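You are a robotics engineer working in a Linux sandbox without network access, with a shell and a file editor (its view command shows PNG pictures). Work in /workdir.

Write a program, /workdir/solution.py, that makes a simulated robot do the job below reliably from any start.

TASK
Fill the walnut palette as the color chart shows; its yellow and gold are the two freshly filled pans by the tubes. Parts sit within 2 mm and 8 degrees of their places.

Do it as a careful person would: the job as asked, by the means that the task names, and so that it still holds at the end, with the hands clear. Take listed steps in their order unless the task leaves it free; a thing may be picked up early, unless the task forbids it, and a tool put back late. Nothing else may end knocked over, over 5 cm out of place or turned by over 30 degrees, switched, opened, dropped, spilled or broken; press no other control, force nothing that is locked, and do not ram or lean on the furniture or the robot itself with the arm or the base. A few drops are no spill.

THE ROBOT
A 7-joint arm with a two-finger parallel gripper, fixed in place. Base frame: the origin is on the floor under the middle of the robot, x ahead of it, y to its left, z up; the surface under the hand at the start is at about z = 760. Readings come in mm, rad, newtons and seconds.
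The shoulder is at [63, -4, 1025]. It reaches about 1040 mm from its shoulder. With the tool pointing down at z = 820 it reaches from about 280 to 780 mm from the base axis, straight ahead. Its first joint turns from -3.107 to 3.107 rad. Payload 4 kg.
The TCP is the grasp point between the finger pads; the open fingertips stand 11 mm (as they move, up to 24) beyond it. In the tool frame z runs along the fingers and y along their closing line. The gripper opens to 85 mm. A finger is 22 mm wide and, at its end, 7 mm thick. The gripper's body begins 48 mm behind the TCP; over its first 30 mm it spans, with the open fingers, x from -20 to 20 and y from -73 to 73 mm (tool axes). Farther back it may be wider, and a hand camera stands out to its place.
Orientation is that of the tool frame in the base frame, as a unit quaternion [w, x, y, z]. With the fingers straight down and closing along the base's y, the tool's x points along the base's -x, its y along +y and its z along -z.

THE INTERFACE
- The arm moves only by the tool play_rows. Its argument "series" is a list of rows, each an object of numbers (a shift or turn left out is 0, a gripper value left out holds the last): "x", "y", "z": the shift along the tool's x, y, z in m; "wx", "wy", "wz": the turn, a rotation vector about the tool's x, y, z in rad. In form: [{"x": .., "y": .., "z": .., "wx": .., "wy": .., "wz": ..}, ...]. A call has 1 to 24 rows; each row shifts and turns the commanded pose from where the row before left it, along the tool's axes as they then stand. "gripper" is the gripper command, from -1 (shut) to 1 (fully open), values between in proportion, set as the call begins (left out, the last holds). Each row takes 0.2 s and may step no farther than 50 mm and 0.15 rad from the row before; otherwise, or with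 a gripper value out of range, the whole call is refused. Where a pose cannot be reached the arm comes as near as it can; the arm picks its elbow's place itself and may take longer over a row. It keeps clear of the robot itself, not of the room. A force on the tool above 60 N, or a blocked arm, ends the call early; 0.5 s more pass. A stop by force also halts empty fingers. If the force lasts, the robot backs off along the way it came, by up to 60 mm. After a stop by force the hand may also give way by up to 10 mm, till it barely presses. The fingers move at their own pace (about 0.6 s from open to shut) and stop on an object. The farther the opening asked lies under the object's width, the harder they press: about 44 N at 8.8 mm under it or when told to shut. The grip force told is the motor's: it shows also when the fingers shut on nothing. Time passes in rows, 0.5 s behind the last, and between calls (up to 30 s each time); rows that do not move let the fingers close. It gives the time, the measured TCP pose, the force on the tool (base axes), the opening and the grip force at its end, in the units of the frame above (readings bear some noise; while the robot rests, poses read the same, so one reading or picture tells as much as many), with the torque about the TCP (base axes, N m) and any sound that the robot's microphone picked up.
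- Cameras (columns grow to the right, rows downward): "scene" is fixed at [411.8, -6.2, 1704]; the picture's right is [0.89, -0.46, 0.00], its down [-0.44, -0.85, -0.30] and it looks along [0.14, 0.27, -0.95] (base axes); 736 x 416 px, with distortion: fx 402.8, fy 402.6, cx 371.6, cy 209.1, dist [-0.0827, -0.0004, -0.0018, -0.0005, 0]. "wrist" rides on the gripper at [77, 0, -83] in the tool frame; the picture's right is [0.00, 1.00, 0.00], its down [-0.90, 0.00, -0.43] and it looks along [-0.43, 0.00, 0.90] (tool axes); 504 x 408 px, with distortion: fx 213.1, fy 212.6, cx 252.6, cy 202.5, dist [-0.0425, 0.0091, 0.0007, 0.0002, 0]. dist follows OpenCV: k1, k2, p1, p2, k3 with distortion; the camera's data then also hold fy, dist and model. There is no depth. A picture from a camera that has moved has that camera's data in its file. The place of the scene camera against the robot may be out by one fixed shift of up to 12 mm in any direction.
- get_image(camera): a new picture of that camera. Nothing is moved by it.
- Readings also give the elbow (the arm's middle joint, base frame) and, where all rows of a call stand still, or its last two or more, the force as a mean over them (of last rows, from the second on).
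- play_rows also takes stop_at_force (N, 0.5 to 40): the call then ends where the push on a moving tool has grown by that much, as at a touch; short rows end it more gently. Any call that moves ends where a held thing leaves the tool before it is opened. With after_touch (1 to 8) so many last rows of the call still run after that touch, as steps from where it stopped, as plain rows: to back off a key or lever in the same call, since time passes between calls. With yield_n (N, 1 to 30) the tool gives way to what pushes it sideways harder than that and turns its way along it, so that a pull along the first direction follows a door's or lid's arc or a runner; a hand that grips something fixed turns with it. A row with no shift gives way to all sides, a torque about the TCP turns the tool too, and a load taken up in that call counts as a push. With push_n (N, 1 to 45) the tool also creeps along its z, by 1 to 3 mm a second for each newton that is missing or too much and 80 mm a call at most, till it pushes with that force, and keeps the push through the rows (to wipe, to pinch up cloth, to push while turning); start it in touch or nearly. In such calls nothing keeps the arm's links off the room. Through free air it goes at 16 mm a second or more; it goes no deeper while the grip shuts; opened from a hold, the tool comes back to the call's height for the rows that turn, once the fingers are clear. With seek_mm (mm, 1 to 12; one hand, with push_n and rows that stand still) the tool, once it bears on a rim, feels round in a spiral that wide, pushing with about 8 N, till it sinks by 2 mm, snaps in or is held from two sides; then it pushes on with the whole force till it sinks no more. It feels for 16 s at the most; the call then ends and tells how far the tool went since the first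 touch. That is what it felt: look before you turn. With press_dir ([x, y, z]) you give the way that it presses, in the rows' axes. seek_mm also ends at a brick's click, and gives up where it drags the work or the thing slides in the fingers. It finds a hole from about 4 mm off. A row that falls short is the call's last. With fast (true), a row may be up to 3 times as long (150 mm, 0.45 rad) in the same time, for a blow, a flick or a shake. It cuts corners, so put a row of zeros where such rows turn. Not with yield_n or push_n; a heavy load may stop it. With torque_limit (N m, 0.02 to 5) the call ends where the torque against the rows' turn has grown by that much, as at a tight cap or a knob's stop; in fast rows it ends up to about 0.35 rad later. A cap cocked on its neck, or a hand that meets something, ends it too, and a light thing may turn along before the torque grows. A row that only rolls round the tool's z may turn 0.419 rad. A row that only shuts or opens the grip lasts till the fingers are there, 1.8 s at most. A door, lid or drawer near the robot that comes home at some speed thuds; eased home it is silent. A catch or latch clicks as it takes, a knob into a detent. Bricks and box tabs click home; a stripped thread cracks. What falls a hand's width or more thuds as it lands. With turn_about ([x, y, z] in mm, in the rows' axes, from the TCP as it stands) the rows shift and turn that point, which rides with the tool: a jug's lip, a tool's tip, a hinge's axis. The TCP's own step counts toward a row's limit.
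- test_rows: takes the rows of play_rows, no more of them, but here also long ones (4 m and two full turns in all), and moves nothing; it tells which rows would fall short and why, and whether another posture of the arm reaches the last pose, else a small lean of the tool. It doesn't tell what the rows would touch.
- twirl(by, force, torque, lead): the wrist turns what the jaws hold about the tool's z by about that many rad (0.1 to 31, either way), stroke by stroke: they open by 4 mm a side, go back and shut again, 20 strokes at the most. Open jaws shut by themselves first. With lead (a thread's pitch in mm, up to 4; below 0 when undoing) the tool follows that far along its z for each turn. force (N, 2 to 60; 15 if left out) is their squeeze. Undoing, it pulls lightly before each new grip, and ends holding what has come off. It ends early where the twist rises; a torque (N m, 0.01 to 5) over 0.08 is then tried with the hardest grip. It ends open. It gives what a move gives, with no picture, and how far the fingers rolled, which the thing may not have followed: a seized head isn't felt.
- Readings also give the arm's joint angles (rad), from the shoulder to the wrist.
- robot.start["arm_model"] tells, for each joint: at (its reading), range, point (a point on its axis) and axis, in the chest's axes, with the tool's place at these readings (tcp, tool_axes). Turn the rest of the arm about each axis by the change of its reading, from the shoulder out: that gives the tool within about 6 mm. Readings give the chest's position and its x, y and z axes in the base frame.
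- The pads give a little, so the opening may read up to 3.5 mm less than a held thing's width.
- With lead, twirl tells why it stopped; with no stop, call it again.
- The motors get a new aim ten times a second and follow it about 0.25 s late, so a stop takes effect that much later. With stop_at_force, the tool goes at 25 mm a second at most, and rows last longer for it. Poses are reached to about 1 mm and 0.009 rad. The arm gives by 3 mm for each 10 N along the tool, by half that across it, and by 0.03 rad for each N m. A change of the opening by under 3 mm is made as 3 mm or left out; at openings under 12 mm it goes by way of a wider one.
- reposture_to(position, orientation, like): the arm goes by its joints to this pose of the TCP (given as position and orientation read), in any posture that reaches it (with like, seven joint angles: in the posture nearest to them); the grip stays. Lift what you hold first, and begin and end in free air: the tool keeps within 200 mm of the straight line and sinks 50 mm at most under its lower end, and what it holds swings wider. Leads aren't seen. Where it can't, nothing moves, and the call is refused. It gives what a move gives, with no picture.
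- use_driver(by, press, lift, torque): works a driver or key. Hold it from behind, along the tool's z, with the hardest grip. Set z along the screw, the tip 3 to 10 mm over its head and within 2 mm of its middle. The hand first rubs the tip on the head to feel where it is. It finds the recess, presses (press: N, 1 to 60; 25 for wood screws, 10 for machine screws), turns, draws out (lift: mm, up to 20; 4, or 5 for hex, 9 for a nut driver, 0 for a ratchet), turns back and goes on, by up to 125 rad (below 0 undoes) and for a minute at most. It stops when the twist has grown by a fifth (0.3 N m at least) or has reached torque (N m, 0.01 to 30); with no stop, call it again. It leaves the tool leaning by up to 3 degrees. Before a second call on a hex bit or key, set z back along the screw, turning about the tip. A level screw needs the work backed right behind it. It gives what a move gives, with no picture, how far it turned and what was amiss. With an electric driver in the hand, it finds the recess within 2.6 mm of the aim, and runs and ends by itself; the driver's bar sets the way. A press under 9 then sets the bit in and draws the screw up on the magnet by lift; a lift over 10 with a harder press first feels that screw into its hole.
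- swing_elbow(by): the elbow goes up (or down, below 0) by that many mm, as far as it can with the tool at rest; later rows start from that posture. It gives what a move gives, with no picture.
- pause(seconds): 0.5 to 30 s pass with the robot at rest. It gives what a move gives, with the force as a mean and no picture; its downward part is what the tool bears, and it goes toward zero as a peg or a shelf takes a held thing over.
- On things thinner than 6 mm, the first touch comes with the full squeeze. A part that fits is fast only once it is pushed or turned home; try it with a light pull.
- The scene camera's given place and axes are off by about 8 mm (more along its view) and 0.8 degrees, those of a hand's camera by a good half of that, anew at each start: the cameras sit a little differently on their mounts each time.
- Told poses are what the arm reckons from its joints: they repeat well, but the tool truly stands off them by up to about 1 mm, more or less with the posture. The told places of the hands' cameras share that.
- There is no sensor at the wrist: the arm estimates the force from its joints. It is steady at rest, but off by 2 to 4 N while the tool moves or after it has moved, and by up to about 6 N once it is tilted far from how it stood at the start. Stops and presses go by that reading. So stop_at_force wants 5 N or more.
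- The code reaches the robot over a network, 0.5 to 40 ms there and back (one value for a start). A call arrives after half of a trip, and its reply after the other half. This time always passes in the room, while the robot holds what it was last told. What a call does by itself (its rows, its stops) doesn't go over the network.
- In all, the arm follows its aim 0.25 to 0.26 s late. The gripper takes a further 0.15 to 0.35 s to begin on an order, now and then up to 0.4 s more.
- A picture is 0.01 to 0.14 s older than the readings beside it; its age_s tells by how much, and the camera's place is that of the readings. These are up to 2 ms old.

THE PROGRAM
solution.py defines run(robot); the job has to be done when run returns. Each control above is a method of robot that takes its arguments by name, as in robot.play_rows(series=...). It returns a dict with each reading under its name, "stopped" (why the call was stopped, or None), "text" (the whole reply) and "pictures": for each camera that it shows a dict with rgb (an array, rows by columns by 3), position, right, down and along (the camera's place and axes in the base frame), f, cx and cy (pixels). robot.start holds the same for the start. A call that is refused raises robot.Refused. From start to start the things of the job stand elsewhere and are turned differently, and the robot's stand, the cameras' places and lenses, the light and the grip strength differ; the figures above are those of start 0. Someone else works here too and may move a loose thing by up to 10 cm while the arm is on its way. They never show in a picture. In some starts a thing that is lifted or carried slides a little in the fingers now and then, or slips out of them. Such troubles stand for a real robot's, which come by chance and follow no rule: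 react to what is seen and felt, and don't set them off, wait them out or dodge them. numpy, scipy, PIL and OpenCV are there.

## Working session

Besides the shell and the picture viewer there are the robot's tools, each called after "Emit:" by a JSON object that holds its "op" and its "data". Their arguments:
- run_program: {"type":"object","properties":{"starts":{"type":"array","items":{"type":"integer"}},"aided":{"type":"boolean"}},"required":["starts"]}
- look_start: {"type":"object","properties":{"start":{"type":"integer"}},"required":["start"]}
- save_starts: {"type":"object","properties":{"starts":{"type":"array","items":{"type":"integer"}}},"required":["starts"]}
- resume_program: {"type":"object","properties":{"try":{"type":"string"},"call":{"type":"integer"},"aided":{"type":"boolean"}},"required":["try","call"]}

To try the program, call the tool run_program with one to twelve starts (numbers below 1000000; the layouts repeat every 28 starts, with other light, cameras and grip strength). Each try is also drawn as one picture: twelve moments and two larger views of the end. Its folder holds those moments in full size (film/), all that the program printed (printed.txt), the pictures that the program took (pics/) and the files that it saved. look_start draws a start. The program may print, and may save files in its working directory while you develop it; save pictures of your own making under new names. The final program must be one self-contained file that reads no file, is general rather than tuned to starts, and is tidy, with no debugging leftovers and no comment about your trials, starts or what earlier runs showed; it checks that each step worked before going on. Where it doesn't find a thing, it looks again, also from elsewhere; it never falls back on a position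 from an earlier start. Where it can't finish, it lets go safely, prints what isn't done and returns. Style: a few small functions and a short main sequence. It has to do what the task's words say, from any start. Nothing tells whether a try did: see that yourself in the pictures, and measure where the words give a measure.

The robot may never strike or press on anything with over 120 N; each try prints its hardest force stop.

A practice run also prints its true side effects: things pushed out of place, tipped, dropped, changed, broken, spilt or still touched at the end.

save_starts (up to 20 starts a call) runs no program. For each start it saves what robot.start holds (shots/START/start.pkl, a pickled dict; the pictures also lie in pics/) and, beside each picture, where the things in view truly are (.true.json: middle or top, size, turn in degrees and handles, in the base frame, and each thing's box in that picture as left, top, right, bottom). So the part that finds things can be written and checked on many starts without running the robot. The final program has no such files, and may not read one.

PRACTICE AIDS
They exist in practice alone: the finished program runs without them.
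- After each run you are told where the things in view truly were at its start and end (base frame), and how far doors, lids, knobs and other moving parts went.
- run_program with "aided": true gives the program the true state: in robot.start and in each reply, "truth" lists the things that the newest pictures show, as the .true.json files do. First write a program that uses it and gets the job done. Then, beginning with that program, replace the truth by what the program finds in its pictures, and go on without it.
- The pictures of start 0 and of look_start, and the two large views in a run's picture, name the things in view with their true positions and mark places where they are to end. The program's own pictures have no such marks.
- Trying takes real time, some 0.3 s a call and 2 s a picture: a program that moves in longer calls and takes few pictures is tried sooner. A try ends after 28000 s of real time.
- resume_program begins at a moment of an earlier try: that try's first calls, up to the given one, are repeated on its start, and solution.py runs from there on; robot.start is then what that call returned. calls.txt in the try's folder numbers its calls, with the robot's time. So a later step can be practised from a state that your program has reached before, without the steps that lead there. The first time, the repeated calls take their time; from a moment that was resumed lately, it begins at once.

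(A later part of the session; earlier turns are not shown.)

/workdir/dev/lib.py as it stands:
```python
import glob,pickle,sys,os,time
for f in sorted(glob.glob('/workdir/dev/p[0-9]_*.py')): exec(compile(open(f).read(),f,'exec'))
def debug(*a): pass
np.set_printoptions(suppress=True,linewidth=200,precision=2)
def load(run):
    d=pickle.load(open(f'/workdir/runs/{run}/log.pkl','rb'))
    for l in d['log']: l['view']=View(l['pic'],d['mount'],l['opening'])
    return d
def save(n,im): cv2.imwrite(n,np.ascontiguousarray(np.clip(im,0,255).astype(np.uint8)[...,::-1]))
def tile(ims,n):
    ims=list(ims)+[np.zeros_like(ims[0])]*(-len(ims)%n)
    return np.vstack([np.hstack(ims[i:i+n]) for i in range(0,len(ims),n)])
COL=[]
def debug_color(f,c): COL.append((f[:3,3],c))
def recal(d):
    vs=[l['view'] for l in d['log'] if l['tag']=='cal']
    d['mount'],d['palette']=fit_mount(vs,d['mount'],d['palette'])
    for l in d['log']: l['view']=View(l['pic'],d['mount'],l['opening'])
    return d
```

```bash
cd /workdir/runs; grep -v 'follow' 011_start13/debug.txt | grep -A1 'yellow\|gold\|slate\|brush\|dish' | cut -c1-130 | head -90; grep -c 'as was asked' 011*/debug.txt; grep -h '!!' 011*/debug.txt | cut -d' ' -f5- | sed 's/[0-9.]\+/N/g' | sort | uniq -c; grep -h follow 011_start6/debug.txt | awk '{print $NF}' | sort -n | head -5
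```

```text
[37 p15] brush 0.9293474 [388. 141. 778.] -45.03150238956386
[39 p16] sight black ((1.3), array([ 0., -0.]))
--
[223 p55] sight slate None
[243 p65] brush 0.9050188 [389. 140. 778.] -45.089903633906566
[245 p66] sight slate None
[265 p76] brush 0.92415565 [387. 141. 778.] -45.089903633906566
[267 p77] sight slate None
[291 p88] brush 0.9108277 [409.  63. 778.] -54.07399030441225
[293 p89] sight slate ((1.6), array([0., 0.]))
[295 p90] measure slate [301.9 246.6 776.6] 2.2 1.0 48
[295 p90] grip slate 3.1 [-3.5 -0.  -6. ] True 8
[299 p90] held [ 2.7  0.3 -4.4] 19.2
[303 p91] drift slate -0.73 0.6666666666666666 6
[305 p91] insert slate [-0.7 -0.6 -6.9] [-0.9 -0.3 -0.8] [ 1.  0. -1.]
[309 p92] seated slate [0.3 0.6] 0.4 1.0 24
[312 p93] sight olive ((2.1), array([0., 0.]))
--
[457 p125] sight gold ((0.8), array([-3.,  1.]))
[459 p126] measure gold [534.7 324.6 770.1] 3.8 1.0 48
[459 p126] grip gold 0.0 [ 0.  0. -6.] True 3
[463 p126] held [ 0.4 -0.1 -6. ] 19.2
[467 p127] drift gold 0.34 0.6666666666666666 6
[469 p127] insert gold [ 0.2  0.7 -7. ] [ 0.1  0.5 -0.2] [ 1.  0. -1.]
[473 p128] seated gold [ 0.3 -0.4] 0.2 1.0 24
[476 p129] sight yellow ((1.2), array([ 1., -0.]))
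[478 p130] measure yellow [511.4 418.3 770.5] 6.0 1.0 48
[478 p130] grip yellow 0.0 [ 0.  0. -6.] True 3
[482 p130] held [ 0.2  0.2 -5.1] 19.2
[486 p131] drift yellow 1.24 0.0 6
[488 p131] insert yellow [ 0.7  0.7 -7.5] [ 0.3  0.6 -1.2] [ 1.  1. -1.]
[492 p132] seated yellow [ 1.4 -0.3] -1.3 0.7083333333333334 24
[496 p134] measure brush [406.3  61.  763.6] 10.6 0.453125 64
[520 p145] brush 0.9506333 [389. 142. 778.] -44.9025117444853
[524 p147] measure brush [386.7 141.1 782.1] 0.1 0.953125 64
[524 p147] grip brush 0.0 [-12.  -0.  -7.] True 2
[528 p147] held [11.8 -0.1 -6.4] 8.9
[531 p148] drift brush 0.05 1.0 10
[533 p148] insert brush [ 0.9  0.3 -7.1] [ 0.5  0.2 -0.2] [ 1. -0. -1.]
[537 p149] seated brush [-0.  -1.3] -0.2 0.875 32
[539 p150] sight dish None
[559 p160] brush 0.86470133 [410.  62. 778.] -54.0697520484001
[561 p161] sight dish ((6.3), array([ 0., -1.]))
[563 p162] measure dish [432.   34.4 782.2] 13.2 1.0 80
[563 p162] grip dish 0.8 [ -0.  -0. -10.] False 99
[567 p162] held [-2.  -0.4 -9.1] 41.5
--
[576 p164] sight dish ((0.3), array([-0., -1.]))
[578 p165] measure dish [606.3  50.5 784. ] 1.4 1.0 80
[578 p165] grip dish 0.0 [  0.   0. -10.] True 0
[582 p165] held [  0.1  -0.3 -10. ] 41.5
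[585 p166] drift dish -0.37 1.0 17
[587 p166] insert dish [ 0.5  0.9 -6.6] [ 0.2  0.4 -0.4] [ 0. -0. -1.]
[591 p167] seated dish [ 0.5 -0.5] -0.0 1.0 40
[595 p169] palette [483.6 203.  782.5] -45.01450876335548
011_start0/debug.txt:14
011_start13/debug.txt:8
011_start6/debug.txt:10
     32 !! play_rows stopped in row N: the force on the tool changed by as much as was asked; the commanded pose now lies on the row's line, as far along as the tool got
0.7891566265060241
0.7972027972027972
0.8
0.8098159509202454
0.8130434782608695
```

```bash
cd /workdir/dev; cat > /tmp/a.py <<'E'
exec(open('/workdir/dev/lib.py').read())
d=load('011_start0');L=d['log']
ims=[cv2.resize(L[i]['view'].rgb[190:290,192:312]*1.6,None,fx=2.1,fy=2.1,interpolation=cv2.INTER_CUBIC) for i in (18,22,26,30,34,38,42,54,61,65,75,84,88,92,102,106,136,152)]
top=tile(ims,6)
bot=tile([L[i]['view'].rgb[:330]*1.3 for i in (137,138,155)],3)
save('/tmp/s.png',np.vstack([top,bot]))
E
python3 /tmp/a.py
```

```text
(no output)
```

View /tmp/s.png

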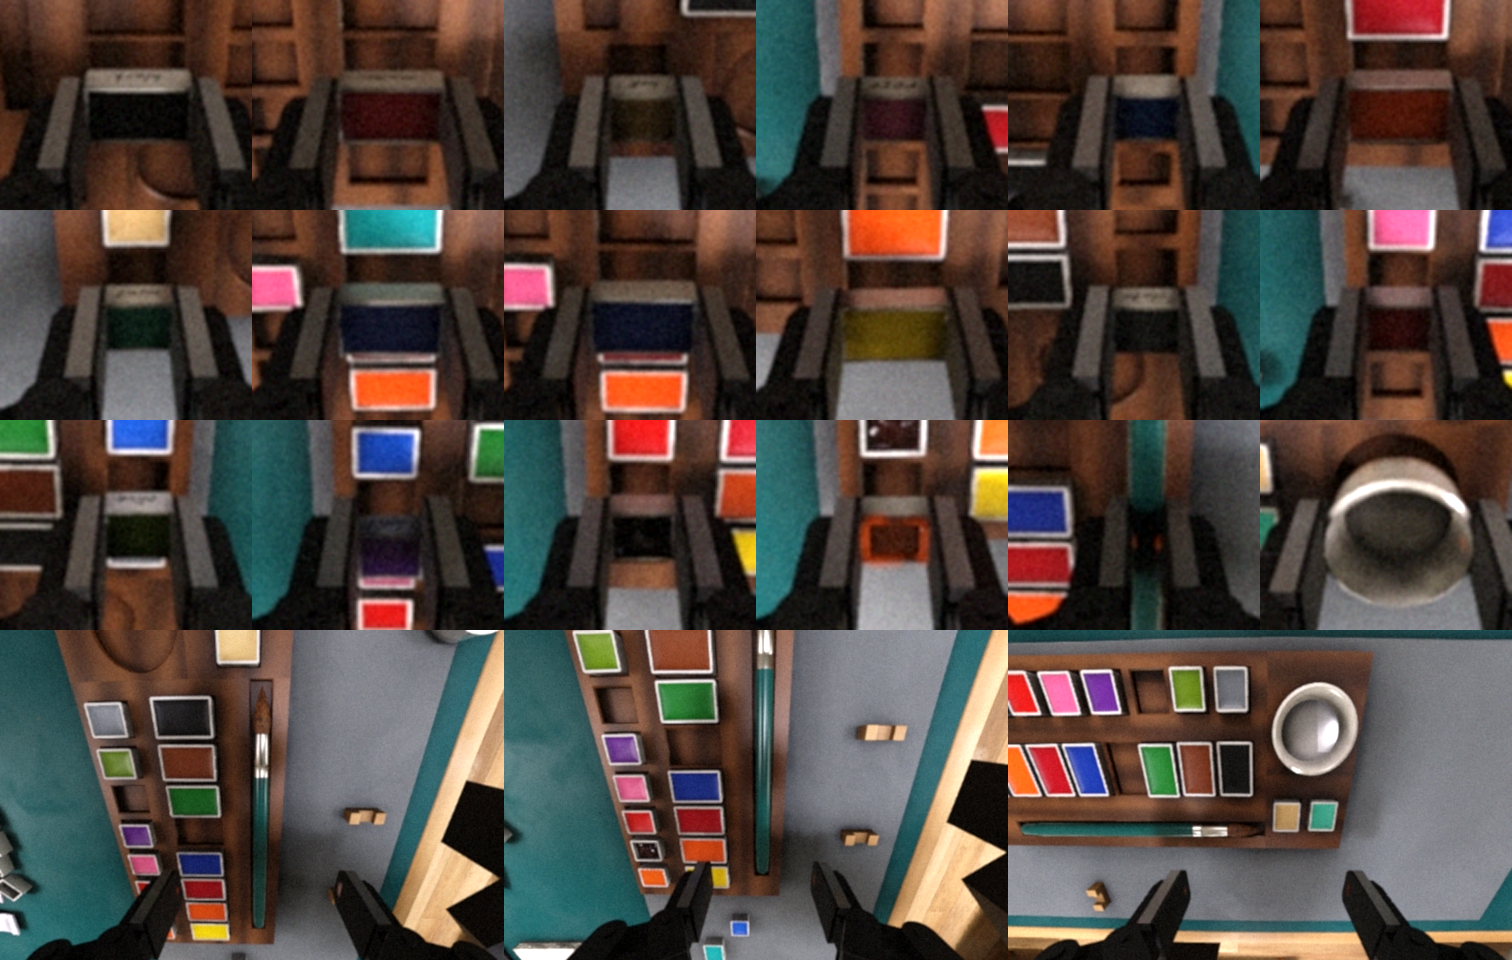

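```bash
cd /workdir/dev; cat > /tmp/a.py <<'E'
exec(open('/workdir/dev/lib.py').read())
d=load('011_start0');L=d['log']
z=lambda L,i,g=1.8:cv2.resize(L[i]['view'].rgb[170:310,126:378]*g,None,fx=2,fy=2,interpolation=cv2.INTER_CUBIC)
a=[z(L,i) for i in (19,99,103,107,137,153)]
d=load('011_start13');L=d['log']
a+=[z(L,i,1.3) for i in (128,131,132)]
save('/tmp/s.png',tile(a,3))
for i in range(126,136):
    print(i,[(t['name'][:4],t['centre'],t['yaw'],t['tilt']) for t in L[i]['truth'] or [] if t['name'][:4] in('aryl','quin')])
E
python3 /tmp/a.py
```

```text
126 [('aryl', [512.0, 418.0, 765.0], 25.0, 0), ('quin', [535.0, 324.0, 765.0], 26.0, 0)]
127 [('aryl', [512.0, 418.0, 765.0], 25.0, 0), ('quin', [455.0, 285.0, 804.0], -135.0, 0)]
128 [('aryl', [512.0, 418.0, 765.0], 25.0, 0), ('quin', [455.0, 285.0, 782.0], -135.0, 0)]
129 [('aryl', [512.0, 418.0, 765.0], 25.0, 0), ('quin', [455.0, 285.0, 782.0], -135.0, 0)]
130 [('aryl', [512.0, 418.0, 765.0], 25.0, 0), ('quin', [455.0, 285.0, 782.0], -135.0, 0)]
131 [('aryl', [440.0, 300.0, 803.0], -135.0, 0), ('quin', [455.0, 285.0, 782.0], -135.0, 0)]
132 [('aryl', [439.0, 301.0, 785.0], -142.0, 87), ('quin', [454.0, 288.0, 786.0], -106.0, 20)]
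133 [('aryl', [439.0, 301.0, 785.0], -142.0, 87), ('quin', [454.0, 288.0, 786.0], -106.0, 20)]
134 [('aryl', [439.0, 301.0, 785.0], -142.0, 87), ('quin', [454.0, 288.0, 786.0], -106.0, 20)]
135 [('aryl', [439.0, 301.0, 785.0], -142.0, 87), ('quin', [454.0, 288.0, 786.0], -106.0, 20)]
```

View /tmp/s.png

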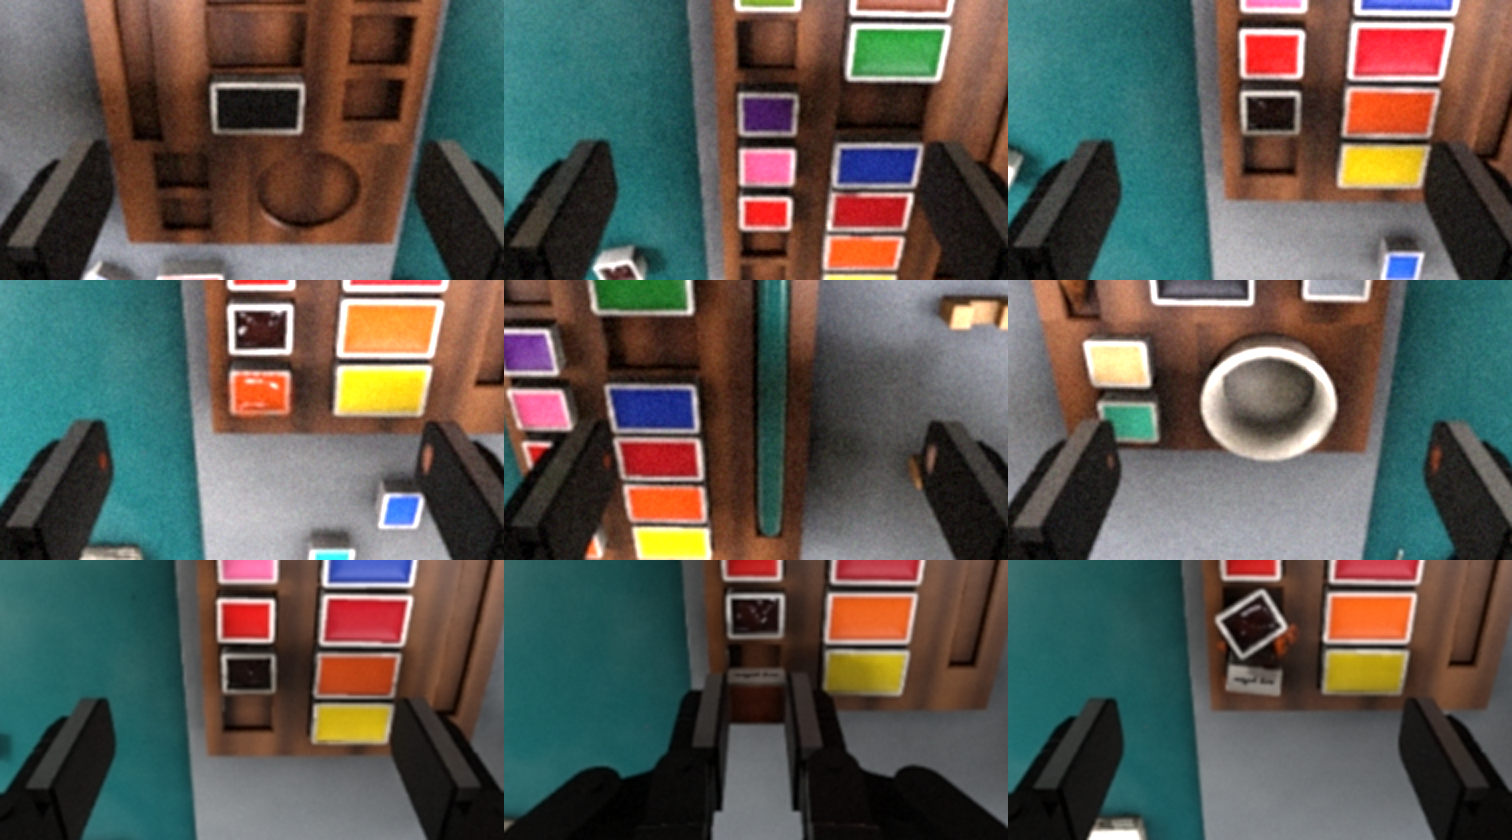

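```bash
cd /workdir/dev; sed -n 484,493p ../runs/011_start13/calls.txt; grep -n '^\[48[6-9]\|^\[49[0-2]' ../runs/011_start13/debug.txt | cut -c1-160
cat > /tmp/t.py <<'E'
def show(tag,r):
    print(tag,np.round(r['position'],1),round(r['gripper_width'],1),np.round(r['wrist_force'],1),r.get('stopped'),[(t['name'][:4],t['centre'],t['yaw'],t['tilt']) for t in r.get('truth') or [] if t['name'][:4] in('aryl','quin')])
def run(robot):
    show('start',robot.start)
    r=robot.play_rows(series=[{'x':0.}]);show('still',r)
    robot.get_image(camera='wrist')
    r=robot.play_rows(series=[{'x':0.}]*2,gripper=2*26.2/85-1);show('open',r)
    robot.get_image(camera='wrist')
    for k in range(6):
        r=robot.play_rows(series=[{'z':-.003}]);show('up',r)
    robot.get_image(camera='wrist')
    r=robot.play_rows(series=[{'x':0.}]*2,gripper=1);show('wide',r)
    robot.get_image(camera='wrist')
E
cat p1_base.py /tmp/t.py > ../solution.py
```

```text
484 640.5 s play_rows
485 641.2 s play_rows
486 641.2 s get_image
487 642.5 s play_rows
488 644.0 s play_rows
489 645.1 s play_rows
490 646.3 s play_rows
491 647.7 s play_rows
492 647.7 s get_image
493 649.6 s play_rows
211:[486 p131] follow [483.4 203.1] -45.05 0.975
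212:[486 p131] drift yellow 1.24 0.0 6
213:[488 p131] insert yellow [ 0.7  0.7 -7.5] [ 0.3  0.6 -1.2] [ 1.  1. -1.]
214:[492 p132] follow [483.3 203. ] -45.03 0.9114583333333334
215:[492 p132] seated yellow [ 1.4 -0.3] -1.3 0.7083333333333334 24
```

Emit:
{"op": "resume_program", "data": {"try": "011_start13", "call": 488, "aided": true}}

```text
start 13: the program ran to its end; ended at 652 s after 13 calls; force stops 0; side effects: none; picture: runs/012_start13/film.png
truly, at the start (base frame, mm): arylide yellow deep half pan middle [512.0, 418.0, 765.0], turned 25.0 degrees; quinacridone gold half pan middle [535.0, 324.0, 765.0], turned 26.0 degrees; scarlet half pan middle [621.0, 112.0, 771.0], turned 46.0 degrees; rose half pan middle [288.0, 293.0, 771.0], turned -125.0 degrees; violet half pan middle [712.0, 19.0, 765.0], turned 41.0 degrees; cobalt half pan middle [467.0, 1.0, 768.0], turned 144.0 degrees; olive half pan middle [317.0, 386.0, 771.0], turned -123.0 degrees; slate half pan middle [303.0, 246.0, 771.0], turned 47.0 degrees; lemon whole pan middle [622.0, -30.0, 771.0], turned -118.0 degrees; orange whole pan middle [370.0, 401.0, 771.0], turned -48.0 degrees; crimson whole pan middle [576.0, 67.0, 771.0], turned 48.0 degrees; prussian whole pan middle [258.0, 323.0, 771.0], turned -48.0 degrees; turquoise whole pan middle [561.0, -12.0, 771.0], turned 37.0 degrees; emerald whole pan middle [238.0, 279.0, 771.0], turned -113.0 degrees; chestnut whole pan middle [394.0, 338.0, 771.0], turned 36.0 degrees; black whole pan middle [607.0, 35.0, 771.0], turned 54.0 degrees
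truly, at the end (base frame, mm): arylide yellow deep half pan middle [453.0, 287.0, 789.0], turned -27.0 degrees; quinacridone gold half pan middle [437.0, 304.0, 786.0], turned -149.0 degrees; scarlet half pan middle [471.0, 270.0, 782.0], turned 47.0 degrees; rose half pan middle [486.0, 255.0, 782.0], turned -135.0 degrees; violet half pan middle [501.0, 239.0, 782.0], turned 45.0 degrees; cobalt half pan middle [518.0, 223.0, 782.0], turned 45.0 degrees; olive half pan middle [533.0, 208.0, 782.0], turned 46.0 degrees; slate half pan middle [549.0, 192.0, 782.0], turned -135.0 degrees; lemon whole pan middle [411.0, 273.0, 782.0], turned -136.0 degrees; orange whole pan middle [427.0, 258.0, 782.0], turned -135.0 degrees; crimson whole pan middle [442.0, 242.0, 782.0], turned 44.0 degrees; prussian whole pan middle [458.0, 226.0, 782.0], turned -135.0 degrees; turquoise whole pan middle [473.0, 211.0, 782.0], turned 45.0 degrees; emerald whole pan middle [489.0, 195.0, 782.0], turned 45.0 degrees; chestnut whole pan middle [505.0, 180.0, 782.0], turned 44.0 degrees; buff half pan middle [522.0, 122.0, 782.0], turned -135.0 degrees
start [439.  300.8 807.3] 19.2 [ 0.7  0.7 -1.4] None [('aryl', [439.0, 300.0, 783.0], -135.0, 0), ('quin', [455.0, 285.0, 782.0], -135.0, 0)]
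still [439.1 300.8 807.5] 19.2 [ 0.6  0.7 -1.4] None [('aryl', [439.0, 300.0, 784.0], -135.0, 0), ('quin', [455.0, 285.0, 782.0], -135.0, 0)]
open [439.1 300.8 807.6] 26.4 [ 0.7  0.7 -1.4] None [('aryl', [442.0, 300.0, 787.0], -104.0, 29), ('quin', [458.0, 283.0, 785.0], -129.0, 23)]
up [438.8 300.5 810. ] 26.4 [ 0.6  0.8 -1.9] None [('aryl', [449.0, 268.0, 791.0], 99.0, 150), ('quin', [447.0, 285.0, 790.0], -173.0, 59)]
up [438.8 300.7 813.1] 26.4 [ 0.4  0.4 -1.8] None [('aryl', [459.0, 286.0, 789.0], -43.0, 87), ('quin', [444.0, 296.0, 789.0], -132.0, 63)]
up [438.7 300.3 816.5] 26.4 [ 0.8  0.2 -2.2] None [('aryl', [453.0, 287.0, 789.0], -27.0, 86), ('quin', [437.0, 304.0, 786.0], -149.0, 38)]
up [438.9 300.3 818.8] 26.4 [ 0.8  0.4 -1.9] None [('aryl', [453.0, 287.0, 789.0], -27.0, 86), ('quin', [437.0, 304.0, 786.0], -149.0, 38)]
up [438.8 300.5 822.5] 26.4 [ 1.   0.2 -1.8] None [('aryl', [453.0, 287.0, 789.0], -27.0, 86), ('quin', [437.0, 304.0, 786.0], -149.0, 38)]
up [438.6 300.1 824.7] 26.4 [ 1.1  0.2 -2.1] None [('aryl', [453.0, 287.0, 789.0], -27.0, 86), ('quin', [437.0, 304.0, 786.0], -149.0, 38)]
wide [438.8 300.3 825.1] 85.2 [ 0.9  0.6 -2.1] None [('aryl', [453.0, 287.0, 789.0], -27.0, 86), ('quin', [437.0, 304.0, 786.0], -149.0, 37)]
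```

```bash
cd /workdir/runs; ls 012_start13 012_start13/pics 012_start13/film | head -50; python3 - <<'E'
import cv2,glob,numpy as np
fs=sorted(glob.glob('012_start13/pics/*wrist.png'))[-4:]
ims=[cv2.resize(np.clip(cv2.imread(f)[180:290,190:315]*1.8,0,255).astype(np.uint8),None,fx=3,fy=3,interpolation=cv2.INTER_CUBIC) for f in fs]
import pickle
L=pickle.load(open('011_start13/log.pkl','rb'))['log']
def crop(i,y,x,g=1.3): return cv2.resize(np.clip(L[i]['pic']['rgb'][y-27:y+28,x-31:x+32,::-1]*g,0,255).astype(np.uint8),(375,330),interpolation=cv2.INTER_CUBIC)
b=[crop(129,150,250),crop(130,217,250),crop(125,150,250),crop(126,217,250)]
cv2.imwrite('/tmp/s.png',np.vstack([np.hstack(ims),np.hstack(b)]))
E
```

```text
012_start13:
calls.txt
film
film.png
pics
printed.txt
solution.py

012_start13/film:
00_0s.png
01_27s.png
02_65s.png
03_90s.png
04_114s.png
05_161s.png
06_205s.png
07_284s.png
08_352s.png
09_441s.png
10_608s.png
11_652s.png

012_start13/pics:
540_wrist.json
540_wrist.png
542_wrist.json
542_wrist.png
549_wrist.json
549_wrist.png
551_wrist.json
551_wrist.png
```

View /tmp/s.png

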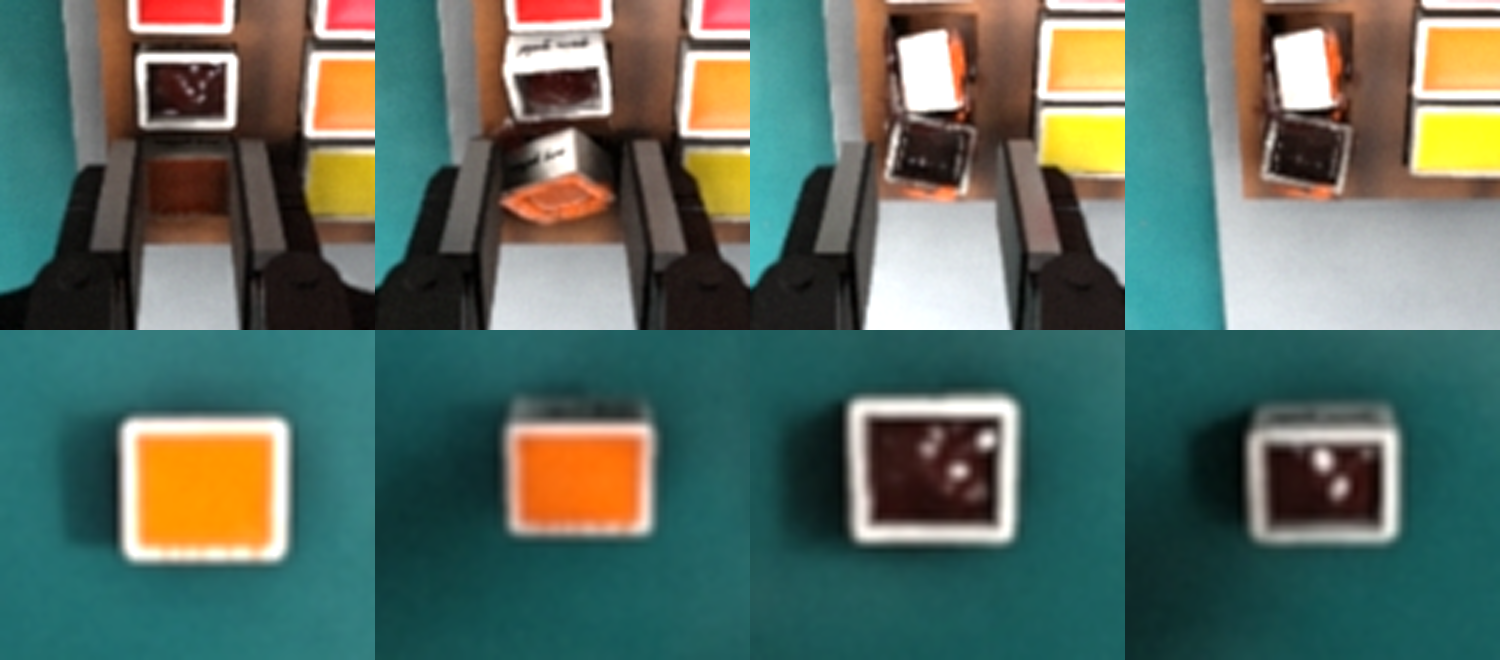

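```bash
cd /workdir/dev; cat > /tmp/show.py <<'E'
def show(tag,r):
    print(tag,np.round(r['position'],1),round(r['gripper_width'],1),np.round(r['wrist_force'],1),(r.get('stopped') or '')[:20],[(t['name'][:4],t['centre'],t['yaw'],t['tilt']) for t in r.get('truth') or [] if t['name'][:4] in('aryl','quin')])
E
cat > /tmp/t.py <<'E'
def run(robot):
    r=robot.play_rows(series=[{'z':.001}]*3+[{'x':0.}]);show('down',r)
    r=robot.play_rows(series=[{'x':0.}]*2,gripper=2*22.3/85-1);show('open',r)
    robot.get_image(camera='wrist')
    r=robot.play_rows(series=[{'x':0.}]*2,gripper=2*26.2/85-1);show('open',r)
    r=robot.play_rows(series=[{'z':-.003}]*7);show('up',r)
    r=robot.play_rows(series=[{'x':0.}]*2,gripper=1);show('wide',r)
    robot.get_image(camera='wrist')
E
cat p1_base.py /tmp/show.py /tmp/t.py > ../solution.py
```

```text
(no output)
```

Emit:
{"op": "resume_program", "data": {"try": "011_start13", "call": 488, "aided": true}}

```text
start 13: the program ran to its end; ended at 652 s after 7 calls; force stops 0; side effects: none; picture: runs/013_start13/film.png
truly, at the start (base frame, mm): arylide yellow deep half pan middle [512.0, 418.0, 765.0], turned 25.0 degrees; quinacridone gold half pan middle [535.0, 324.0, 765.0], turned 26.0 degrees; scarlet half pan middle [621.0, 112.0, 771.0], turned 46.0 degrees; rose half pan middle [288.0, 293.0, 771.0], turned -125.0 degrees; violet half pan middle [712.0, 19.0, 765.0], turned 41.0 degrees; cobalt half pan middle [467.0, 1.0, 768.0], turned 144.0 degrees; olive half pan middle [317.0, 386.0, 771.0], turned -123.0 degrees; slate half pan middle [303.0, 246.0, 771.0], turned 47.0 degrees; lemon whole pan middle [622.0, -30.0, 771.0], turned -118.0 degrees; orange whole pan middle [370.0, 401.0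, 771.0], turned -48.0 degrees; crimson whole pan middle [576.0, 67.0, 771.0], turned 48.0 degrees; prussian whole pan middle [258.0, 323.0, 771.0], turned -48.0 degrees; turquoise whole pan middle [561.0, -12.0, 771.0], turned 37.0 degrees; emerald whole pan middle [238.0, 279.0, 771.0], turned -113.0 degrees; chestnut whole pan middle [394.0, 338.0, 771.0], turned 36.0 degrees; black whole pan middle [607.0, 35.0, 771.0], turned 54.0 degrees
truly, at the end (base frame, mm): arylide yellow deep half pan middle [440.0, 301.0, 782.0], turned -135.0 degrees; quinacridone gold half pan middle [455.0, 285.0, 782.0], turned -135.0 degrees; scarlet half pan middle [471.0, 271.0, 782.0], turned 45.0 degrees; rose half pan middle [486.0, 255.0, 782.0], turned -135.0 degrees; violet half pan middle [501.0, 239.0, 782.0], turned 45.0 degrees; cobalt half pan middle [518.0, 223.0, 782.0], turned 45.0 degrees; olive half pan middle [533.0, 208.0, 782.0], turned 45.0 degrees; slate half pan middle [549.0, 192.0, 782.0], turned -135.0 degrees; lemon whole pan middle [411.0, 273.0, 782.0], turned -136.0 degrees; orange whole pan middle [427.0, 258.0, 782.0], turned -135.0 degrees; crimson whole pan middle [442.0, 242.0, 782.0], turned 44.0 degrees; prussian whole pan middle [458.0, 226.0, 782.0], turned -135.0 degrees; turquoise whole pan middle [473.0, 211.0, 782.0], turned 45.0 degrees; emerald whole pan middle [489.0, 195.0, 782.0], turned 45.0 degrees; chestnut whole pan middle [505.0, 180.0, 782.0], turned 44.0 degrees; buff half pan middle [522.0, 122.0, 782.0], turned -135.0 degrees
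down [439.2 300.9 806.5] 19.2 [0.2 0.1 2.6]  [('aryl', [440.0, 301.0, 782.0], -135.0, 0), ('quin', [455.0, 285.0, 782.0], -135.0, 0)]
open [438.7 300.7 805.7] 22.3 [-0.4  0.1  3.6]  [('aryl', [440.0, 301.0, 782.0], -135.0, 0), ('quin', [455.0, 285.0, 782.0], -135.0, 0)]
open [438.6 300.6 805.7] 26.4 [ 0.2  0.3 -0.7]  [('aryl', [440.0, 301.0, 782.0], -135.0, 0), ('quin', [455.0, 285.0, 782.0], -135.0, 0)]
up [439.1 300.4 825.3] 26.4 [ 0.6 -0.1 -2. ]  [('aryl', [440.0, 301.0, 782.0], -135.0, 0), ('quin', [455.0, 285.0, 782.0], -135.0, 0)]
wide [439.  300.4 825.2] 85.2 [ 0.9  0.  -2.1]  [('aryl', [440.0, 301.0, 782.0], -135.0, 0), ('quin', [455.0, 285.0, 782.0], -135.0, 0)]
```

```bash
cd /workdir/dev; wc -l *.py; cat p1_base.py
```

```text
   80 ba0.py
   23 cam.py
   21 dbg.py
   20 e1.py
   19 e2.py
   21 e3.py
   19 lib.py
   36 mv.py
  318 p1_base.py
  251 p2_palette.py
  134 p3_parts.py
  372 p4_job.py
   12 t_job.py
   31 t_survey.py
 1357 total
"""Fill the walnut watercolor palette as its color chart shows.

Lengths are in mm, poses are 4 x 4 matrices. A hand pose has the tool's axes
and its origin between the tips of the nearly shut fingers.
"""
from collections import namedtuple

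import cv2
import numpy as np
from scipy.ndimage import gaussian_filter1d
from scipy.optimize import least_squares
from scipy.spatial.transform import Rotation

UP = np.array([0.0, 0.0, 1.0])

# The robot.
TIP = 23.7                        # fingertips beyond the TCP
WRIST = 333.0                     # wrist centre behind the fingertips
SHOULDER = np.array([60.0, 0.0, 1025.0])
WRIST_RANGE = (262.0, 726.0)      # usable distances from shoulder to wrist centre
FULL_OPENING = 85.0
FINGER_WIDTH, FINGER_THICKNESS = 22.0, 7.0

# The desk and the palette. The palette's frame lies in the middle of its top,
# x to the chart's right and y to the chart's top.
NOMINAL_DESK = 760.0
MAT_THICKNESS = 6.0
PALETTE_SIZE = (245.2, 111.0, 16.0)
RECESS_DEPTH, BEVEL, POCKET_PLAY, PITCH = 5.0, 1.0, 1.2, 22.0
WELL_CENTRE, WELL_RADIUS = (93.5, 18.0), 19.7
GROOVE_CENTRE, GROOVE_SIZE = (-16.0, -40.8), (172.4, 10.6)

# The parts. A part's frame lies in the middle of its top, with the axes that
# the palette has once the part is in its place.
HALF, WHOLE, RIM = (16.0, 19.0, 10.0), (19.0, 30.0, 10.0), 1.2
DISH = (42.0, 42.0, 17.0)
BRUSH = (168.0, 9.0, 9.0)
HANDLE_END, FERRULE_END = 39.0, 60.5

# The chart, row by row from the left.
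Pocket = namedtuple("Pocket", "centre size")
POCKETS = {
    name: Pocket((x + PITCH * k, y), size)
    for names, x, y, size in (
        ("yellow gold scarlet rose violet cobalt olive slate", -101.0, 38.0, HALF),
        ("lemon orange crimson prussian turquoise emerald chestnut black", -101.0, -2.2, WHOLE),
        ("buff mint", 83.8, -29.8, HALF))
    for k, name in enumerate(names.split())}

# The paints' colors, as a share of the white of the pan's rim.
PAINTS = {
    "yellow": (1.01, 0.56, 0.06), "gold": (0.18, 0.09, 0.08), "scarlet": (0.88, 0.20, 0.19),
    "rose": (0.97, 0.54, 0.75), "violet": (0.45, 0.23, 0.62), "cobalt": (0.24, 0.49, 0.87),
    "olive": (0.56, 0.69, 0.22), "slate": (0.59, 0.63, 0.68), "lemon": (1.06, 0.99, 0.21),
    "orange": (1.02, 0.55, 0.23), "crimson": (0.79, 0.17, 0.22), "prussian": (0.20, 0.30, 0.70),
    "turquoise": (0.22, 0.71, 0.72), "emerald": (0.25, 0.56, 0.30), "chestnut": (0.63, 0.35, 0.23),
    "black": (0.18, 0.18, 0.19), "buff": (0.98, 0.90, 0.70), "mint": (0.44, 0.89, 0.81),
    "empty": (0.24, 0.23, 0.23)}


class Trouble(Exception):
    """A step did not work out."""


# ---------------------------------------------------------------- geometry

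def pose(position=(0, 0, 0), turn=(0, 0, 0)):
    result = np.eye(4)
    result[:3, :3] = Rotation.from_rotvec(turn).as_matrix()
    result[:3, 3] = position
    return result


def shifted(frame, by):
    return pose(by) @ frame


def apply(frame, points):
    return np.asarray(points, float) @ frame[:3, :3].T + frame[:3, 3]


def inverse(frame):
    return np.linalg.inv(frame)


def turn_of(frame):
    return Rotation.from_matrix(frame[:3, :3]).as_rotvec()


def heading(frame):
    return np.arctan2(frame[1, 0], frame[0, 0])


def tilt(frame):
    return np.arccos(min(abs(frame[2, 2]), 1))


def wrap(angle, period=2 * np.pi):
    return (angle + period / 2) % period - period / 2


def unit(vectors):
    return vectors / np.maximum(np.linalg.norm(vectors, axis=-1, keepdims=True), 1e-9)


def turn_between(a, b):
    return unit(np.cross(a, b)) * np.arccos(np.clip(a @ b, -1, 1))


def azimuth(position):
    return np.arctan2(position[1] - SHOULDER[1], position[0] - SHOULDER[0])


def hand_pose(position, yaw, lean=(0, 0, 0)):
    """Fingers down but for the lean, with the camera's side toward yaw."""
    return pose(position, lean) @ pose(turn=yaw * UP) @ pose(turn=(np.pi, 0, 0))


def yaw_and_lean(hand):
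    """The yaw is counted so that the last joint stays inside its range."""
    lean = turn_between(-UP, hand[:3, 2])
    outward = azimuth(hand[:3, 3])
    return outward + wrap(heading(pose(turn=-lean) @ hand) - outward), lean


def twist(hand):
    """How far the last joint stands from the middle of its range."""
    return abs(yaw_and_lean(hand)[0] - azimuth(hand[:3, 3]))


def within_reach(hand):
    """The hand pose, leant about the fingertips just enough to be reached."""
    for _ in range(20):
        wrist = apply(hand, (0, 0, -WRIST)) - SHOULDER
        span = np.linalg.norm(wrist)
        excess = span - np.clip(span, *WRIST_RANGE)
        if abs(excess) < 0.1:
            break
        tips = hand[:3, 3]
        hand = pose(tips, unit(np.cross(wrist, UP)) * excess / WRIST) @ shifted(hand, -tips)
    return hand


def path(start, goal, step):
    """Reachable hand poses along the straight line, one for each row."""
    (yaw0, lean0), (yaw1, lean1) = yaw_and_lean(start), yaw_and_lean(goal)
    shift = goal[:3, 3] - start[:3, 3]
    turn = abs(yaw1 - yaw0) + np.linalg.norm(lean1 - lean0)
    count = int(max(np.linalg.norm(shift) / step, turn / 0.12)) + 1
    return [within_reach(hand_pose(start[:3, 3] + k * shift, yaw0 + k * (yaw1 - yaw0),
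                                   lean0 + k * (lean1 - lean0)))
            for k in np.arange(1, count + 1) / count]


# ---------------------------------------------------------------- camera

NOMINAL_MOUNT = (pose((77.0, 0.0, -82.3 - TIP), (0, np.radians(-25.5), 0))
                 @ pose(turn=np.pi / 2 * UP))


class View:
    """A picture; one of the wrist camera comes with that camera's mount and the grip's opening."""

    def __init__(self, picture, mount=NOMINAL_MOUNT, opening=None):
        self.rgb = picture["rgb"].astype(np.float32)
        self.focal = np.array([picture["f"], picture["fy"]])
        self.centre = np.array([picture["cx"], picture["cy"]])
        self.dist = np.array(picture["dist"], float)
        axes = np.transpose([picture["right"], picture["down"], picture["along"]])
        told = pose(picture["position"], Rotation.from_matrix(axes).as_rotvec())
        self.hand = told @ inverse(NOMINAL_MOUNT)
        self.camera = self.hand @ mount
        self.opening = opening

    def pixels(self, points, camera=None):
        local = apply(inverse(self.camera if camera is None else camera), points)
        flat = np.clip(local[..., :2] / np.maximum(local[..., 2:], 1.0), -2, 2)
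        x, y = flat[..., 0], flat[..., 1]
        k1, k2, p1, p2, k3 = self.dist
        r2 = x * x + y * y
        gain = 1 + r2 * (k1 + r2 * (k2 + r2 * k3))
        bent = np.stack([x * gain + 2 * p1 * x * y + p2 * (r2 + 2 * x * x),
                         y * gain + 2 * p2 * x * y + p1 * (r2 + 2 * y * y)], -1)
        return bent * self.focal + self.centre

    def on_plane(self, pixels, z):
        flat = ((np.asarray(pixels, float) - self.centre) / self.focal).reshape(-1, 1, 2)
        flat = cv2.undistortPoints(flat, np.eye(3), self.dist).reshape(-1, 2)
        rays = np.c_[flat, np.ones(len(flat))] @ self.camera[:3, :3].T
        eye = self.camera[:3, 3]
        return eye + rays * (z - eye[2]) / np.minimum(rays[:, 2:], -1e-3)

    def shows(self, pixels):
        """Which pixels lie in the picture and clear of the gripper."""
        height, width = self.rgb.shape[:2]
        inside = np.all((pixels > 1) & (pixels < (width - 2, height - 2)), axis=-1)
        if self.opening is None:
            return inside
        x, y = np.moveaxis((pixels - self.centre) / self.focal, -1, 0)
        between = (abs(x) < self.opening / 250 - 0.04) & (y < 0.55)
        return inside & ((y < 0.04 + self.opening / 1100) | between)

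    def sample(self, pixels, image=None):
        grid = pixels.reshape(len(pixels), -1, 2).astype(np.float32)
        image = self.rgb if image is None else image
        values = cv2.remap(image, grid, None, cv2.INTER_CUBIC, borderMode=cv2.BORDER_REPLICATE)
        return values.reshape(pixels.shape[:-1] + image.shape[2:])

    def top_view(self, frame, xs, ys):
        """The colors on a grid in the frame's plane, and which of them are seen."""
        x, y = np.meshgrid(xs, ys)
        pixels = self.pixels(apply(frame, np.stack([x, y, 0 * x], -1)))
        return self.sample(pixels), self.shows(pixels)


# ---------------------------------------------------------------- arm

class Arm:
    """Moves the hand and takes its pictures."""

    def __init__(self, robot):
        self.robot = robot
        self.mount = NOMINAL_MOUNT
        self.offsets = []             # the hand by the camera's data, less the hand as read
        self.reading = robot.start
        self.aim = self.read_pose()

    def read_pose(self):
        w, x, y, z = self.reading["orientation"]
        turn = Rotation.from_quat([x, y, z, w]).as_rotvec()
        return pose(self.reading["position"], turn) @ pose(TIP * UP)

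    @property
    def offset(self):
        return np.mean(self.offsets[-4:], axis=0) if self.offsets else np.zeros(3)

    @property
    def hand(self):
        return shifted(self.read_pose(), self.offset)

    @property
    def opening(self):
        return self.reading["gripper_width"]

    def look(self):
        picture = self.robot.get_image(camera="wrist")["pictures"]["wrist"]
        view = View(picture, self.mount, self.opening)
        self.offsets.append(view.hand[:3, 3] - self.read_pose()[:3, 3])
        return view

    def look_from_above(self):
        return View(self.robot.get_image(camera="scene")["pictures"]["scene"])

    def rows_to(self, goal, step):
        rows = []
        for hand in path(self.aim, shifted(goal, -self.offset), step):
            change = pose(TIP * UP) @ inverse(self.aim) @ hand @ pose(-TIP * UP)
            parts = int(max(np.linalg.norm(change[:3, 3]) / 49,
                            np.linalg.norm(turn_of(change)) / 0.149)) + 1
            row = np.r_[change[:3, 3] / 1000, turn_of(change)] / parts
            rows += [dict(zip(("x", "y", "z", "wx", "wy", "wz"), map(float, row)))] * parts
            self.aim = (self.aim @ np.linalg.matrix_power(
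                pose(-TIP * UP) @ pose(row[:3] * 1000, row[3:]) @ pose(TIP * UP), parts))
        return rows

    def play(self, rows, **options):
        """Plays the rows; tells whether they ran to their end."""
        for first in range(0, len(rows), 24):
            self.reading = self.robot.play_rows(series=rows[first:first + 24], **options)
            if self.reading["stopped"]:
                break
        astray = np.linalg.norm(self.read_pose()[:3, 3] - self.aim[:3, 3]) > 4
        if self.reading["stopped"] or astray:
            self.aim = self.read_pose()
            return False
        return True

    def move(self, *goals, opening=None, step=40, exact=True):
        rows = [row for goal in goals for row in self.rows_to(goal, step)]
        options = {} if opening is None else {"gripper": 2 * opening / FULL_OPENING - 1}
        if not self.play(rows + [{"x": 0.0}], **options) and (exact or self.reading["stopped"]):
            raise Trouble(f"a move fell short ({self.reading['stopped'] or 'out of reach'})")

    def look_from(self, hand, opening=None):
        self.move(hand, opening=opening, exact=False)
        return self.look()

    def feel(self, goal, force=5, step=2.0):
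        """Moves slowly till it touches; tells whether the way was free."""
        return self.play(self.rows_to(goal, step), stop_at_force=force)

    def set_opening(self, opening):
        self.play([{"x": 0.0}] * 2, gripper=2 * opening / FULL_OPENING - 1)

    def at_height(self, z):
        hand = shifted(self.aim, self.offset)
        return shifted(hand, (z - hand[2, 3]) * UP)

    def take_posture(self):
        """Brings the elbow up and the last joint to the middle of its range."""
        outward = azimuth(self.aim[:3, 3])
        tips = SHOULDER + 400 * np.array([np.cos(outward), np.sin(outward), 0])
        goal = hand_pose(tips, outward)
        x, y, z, w = Rotation.from_rotvec(turn_of(goal)).as_quat()
        try:
            self.reading = self.robot.reposture_to(
                position=list(tips + TIP * UP), orientation=[w, x, y, z],
                like=[outward, 0.3, 0.0, 1.5, 0.0, 1.35, 0.0])
        except self.robot.Refused:
            self.reading = self.robot.swing_elbow(by=300)
        self.aim = self.read_pose()


def camera_over(position, yaw):
    """The upright hand pose that puts the camera at this position."""
    return hand_pose(position, yaw) @ pose(-NOMINAL_MOUNT[:3, 3])
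```

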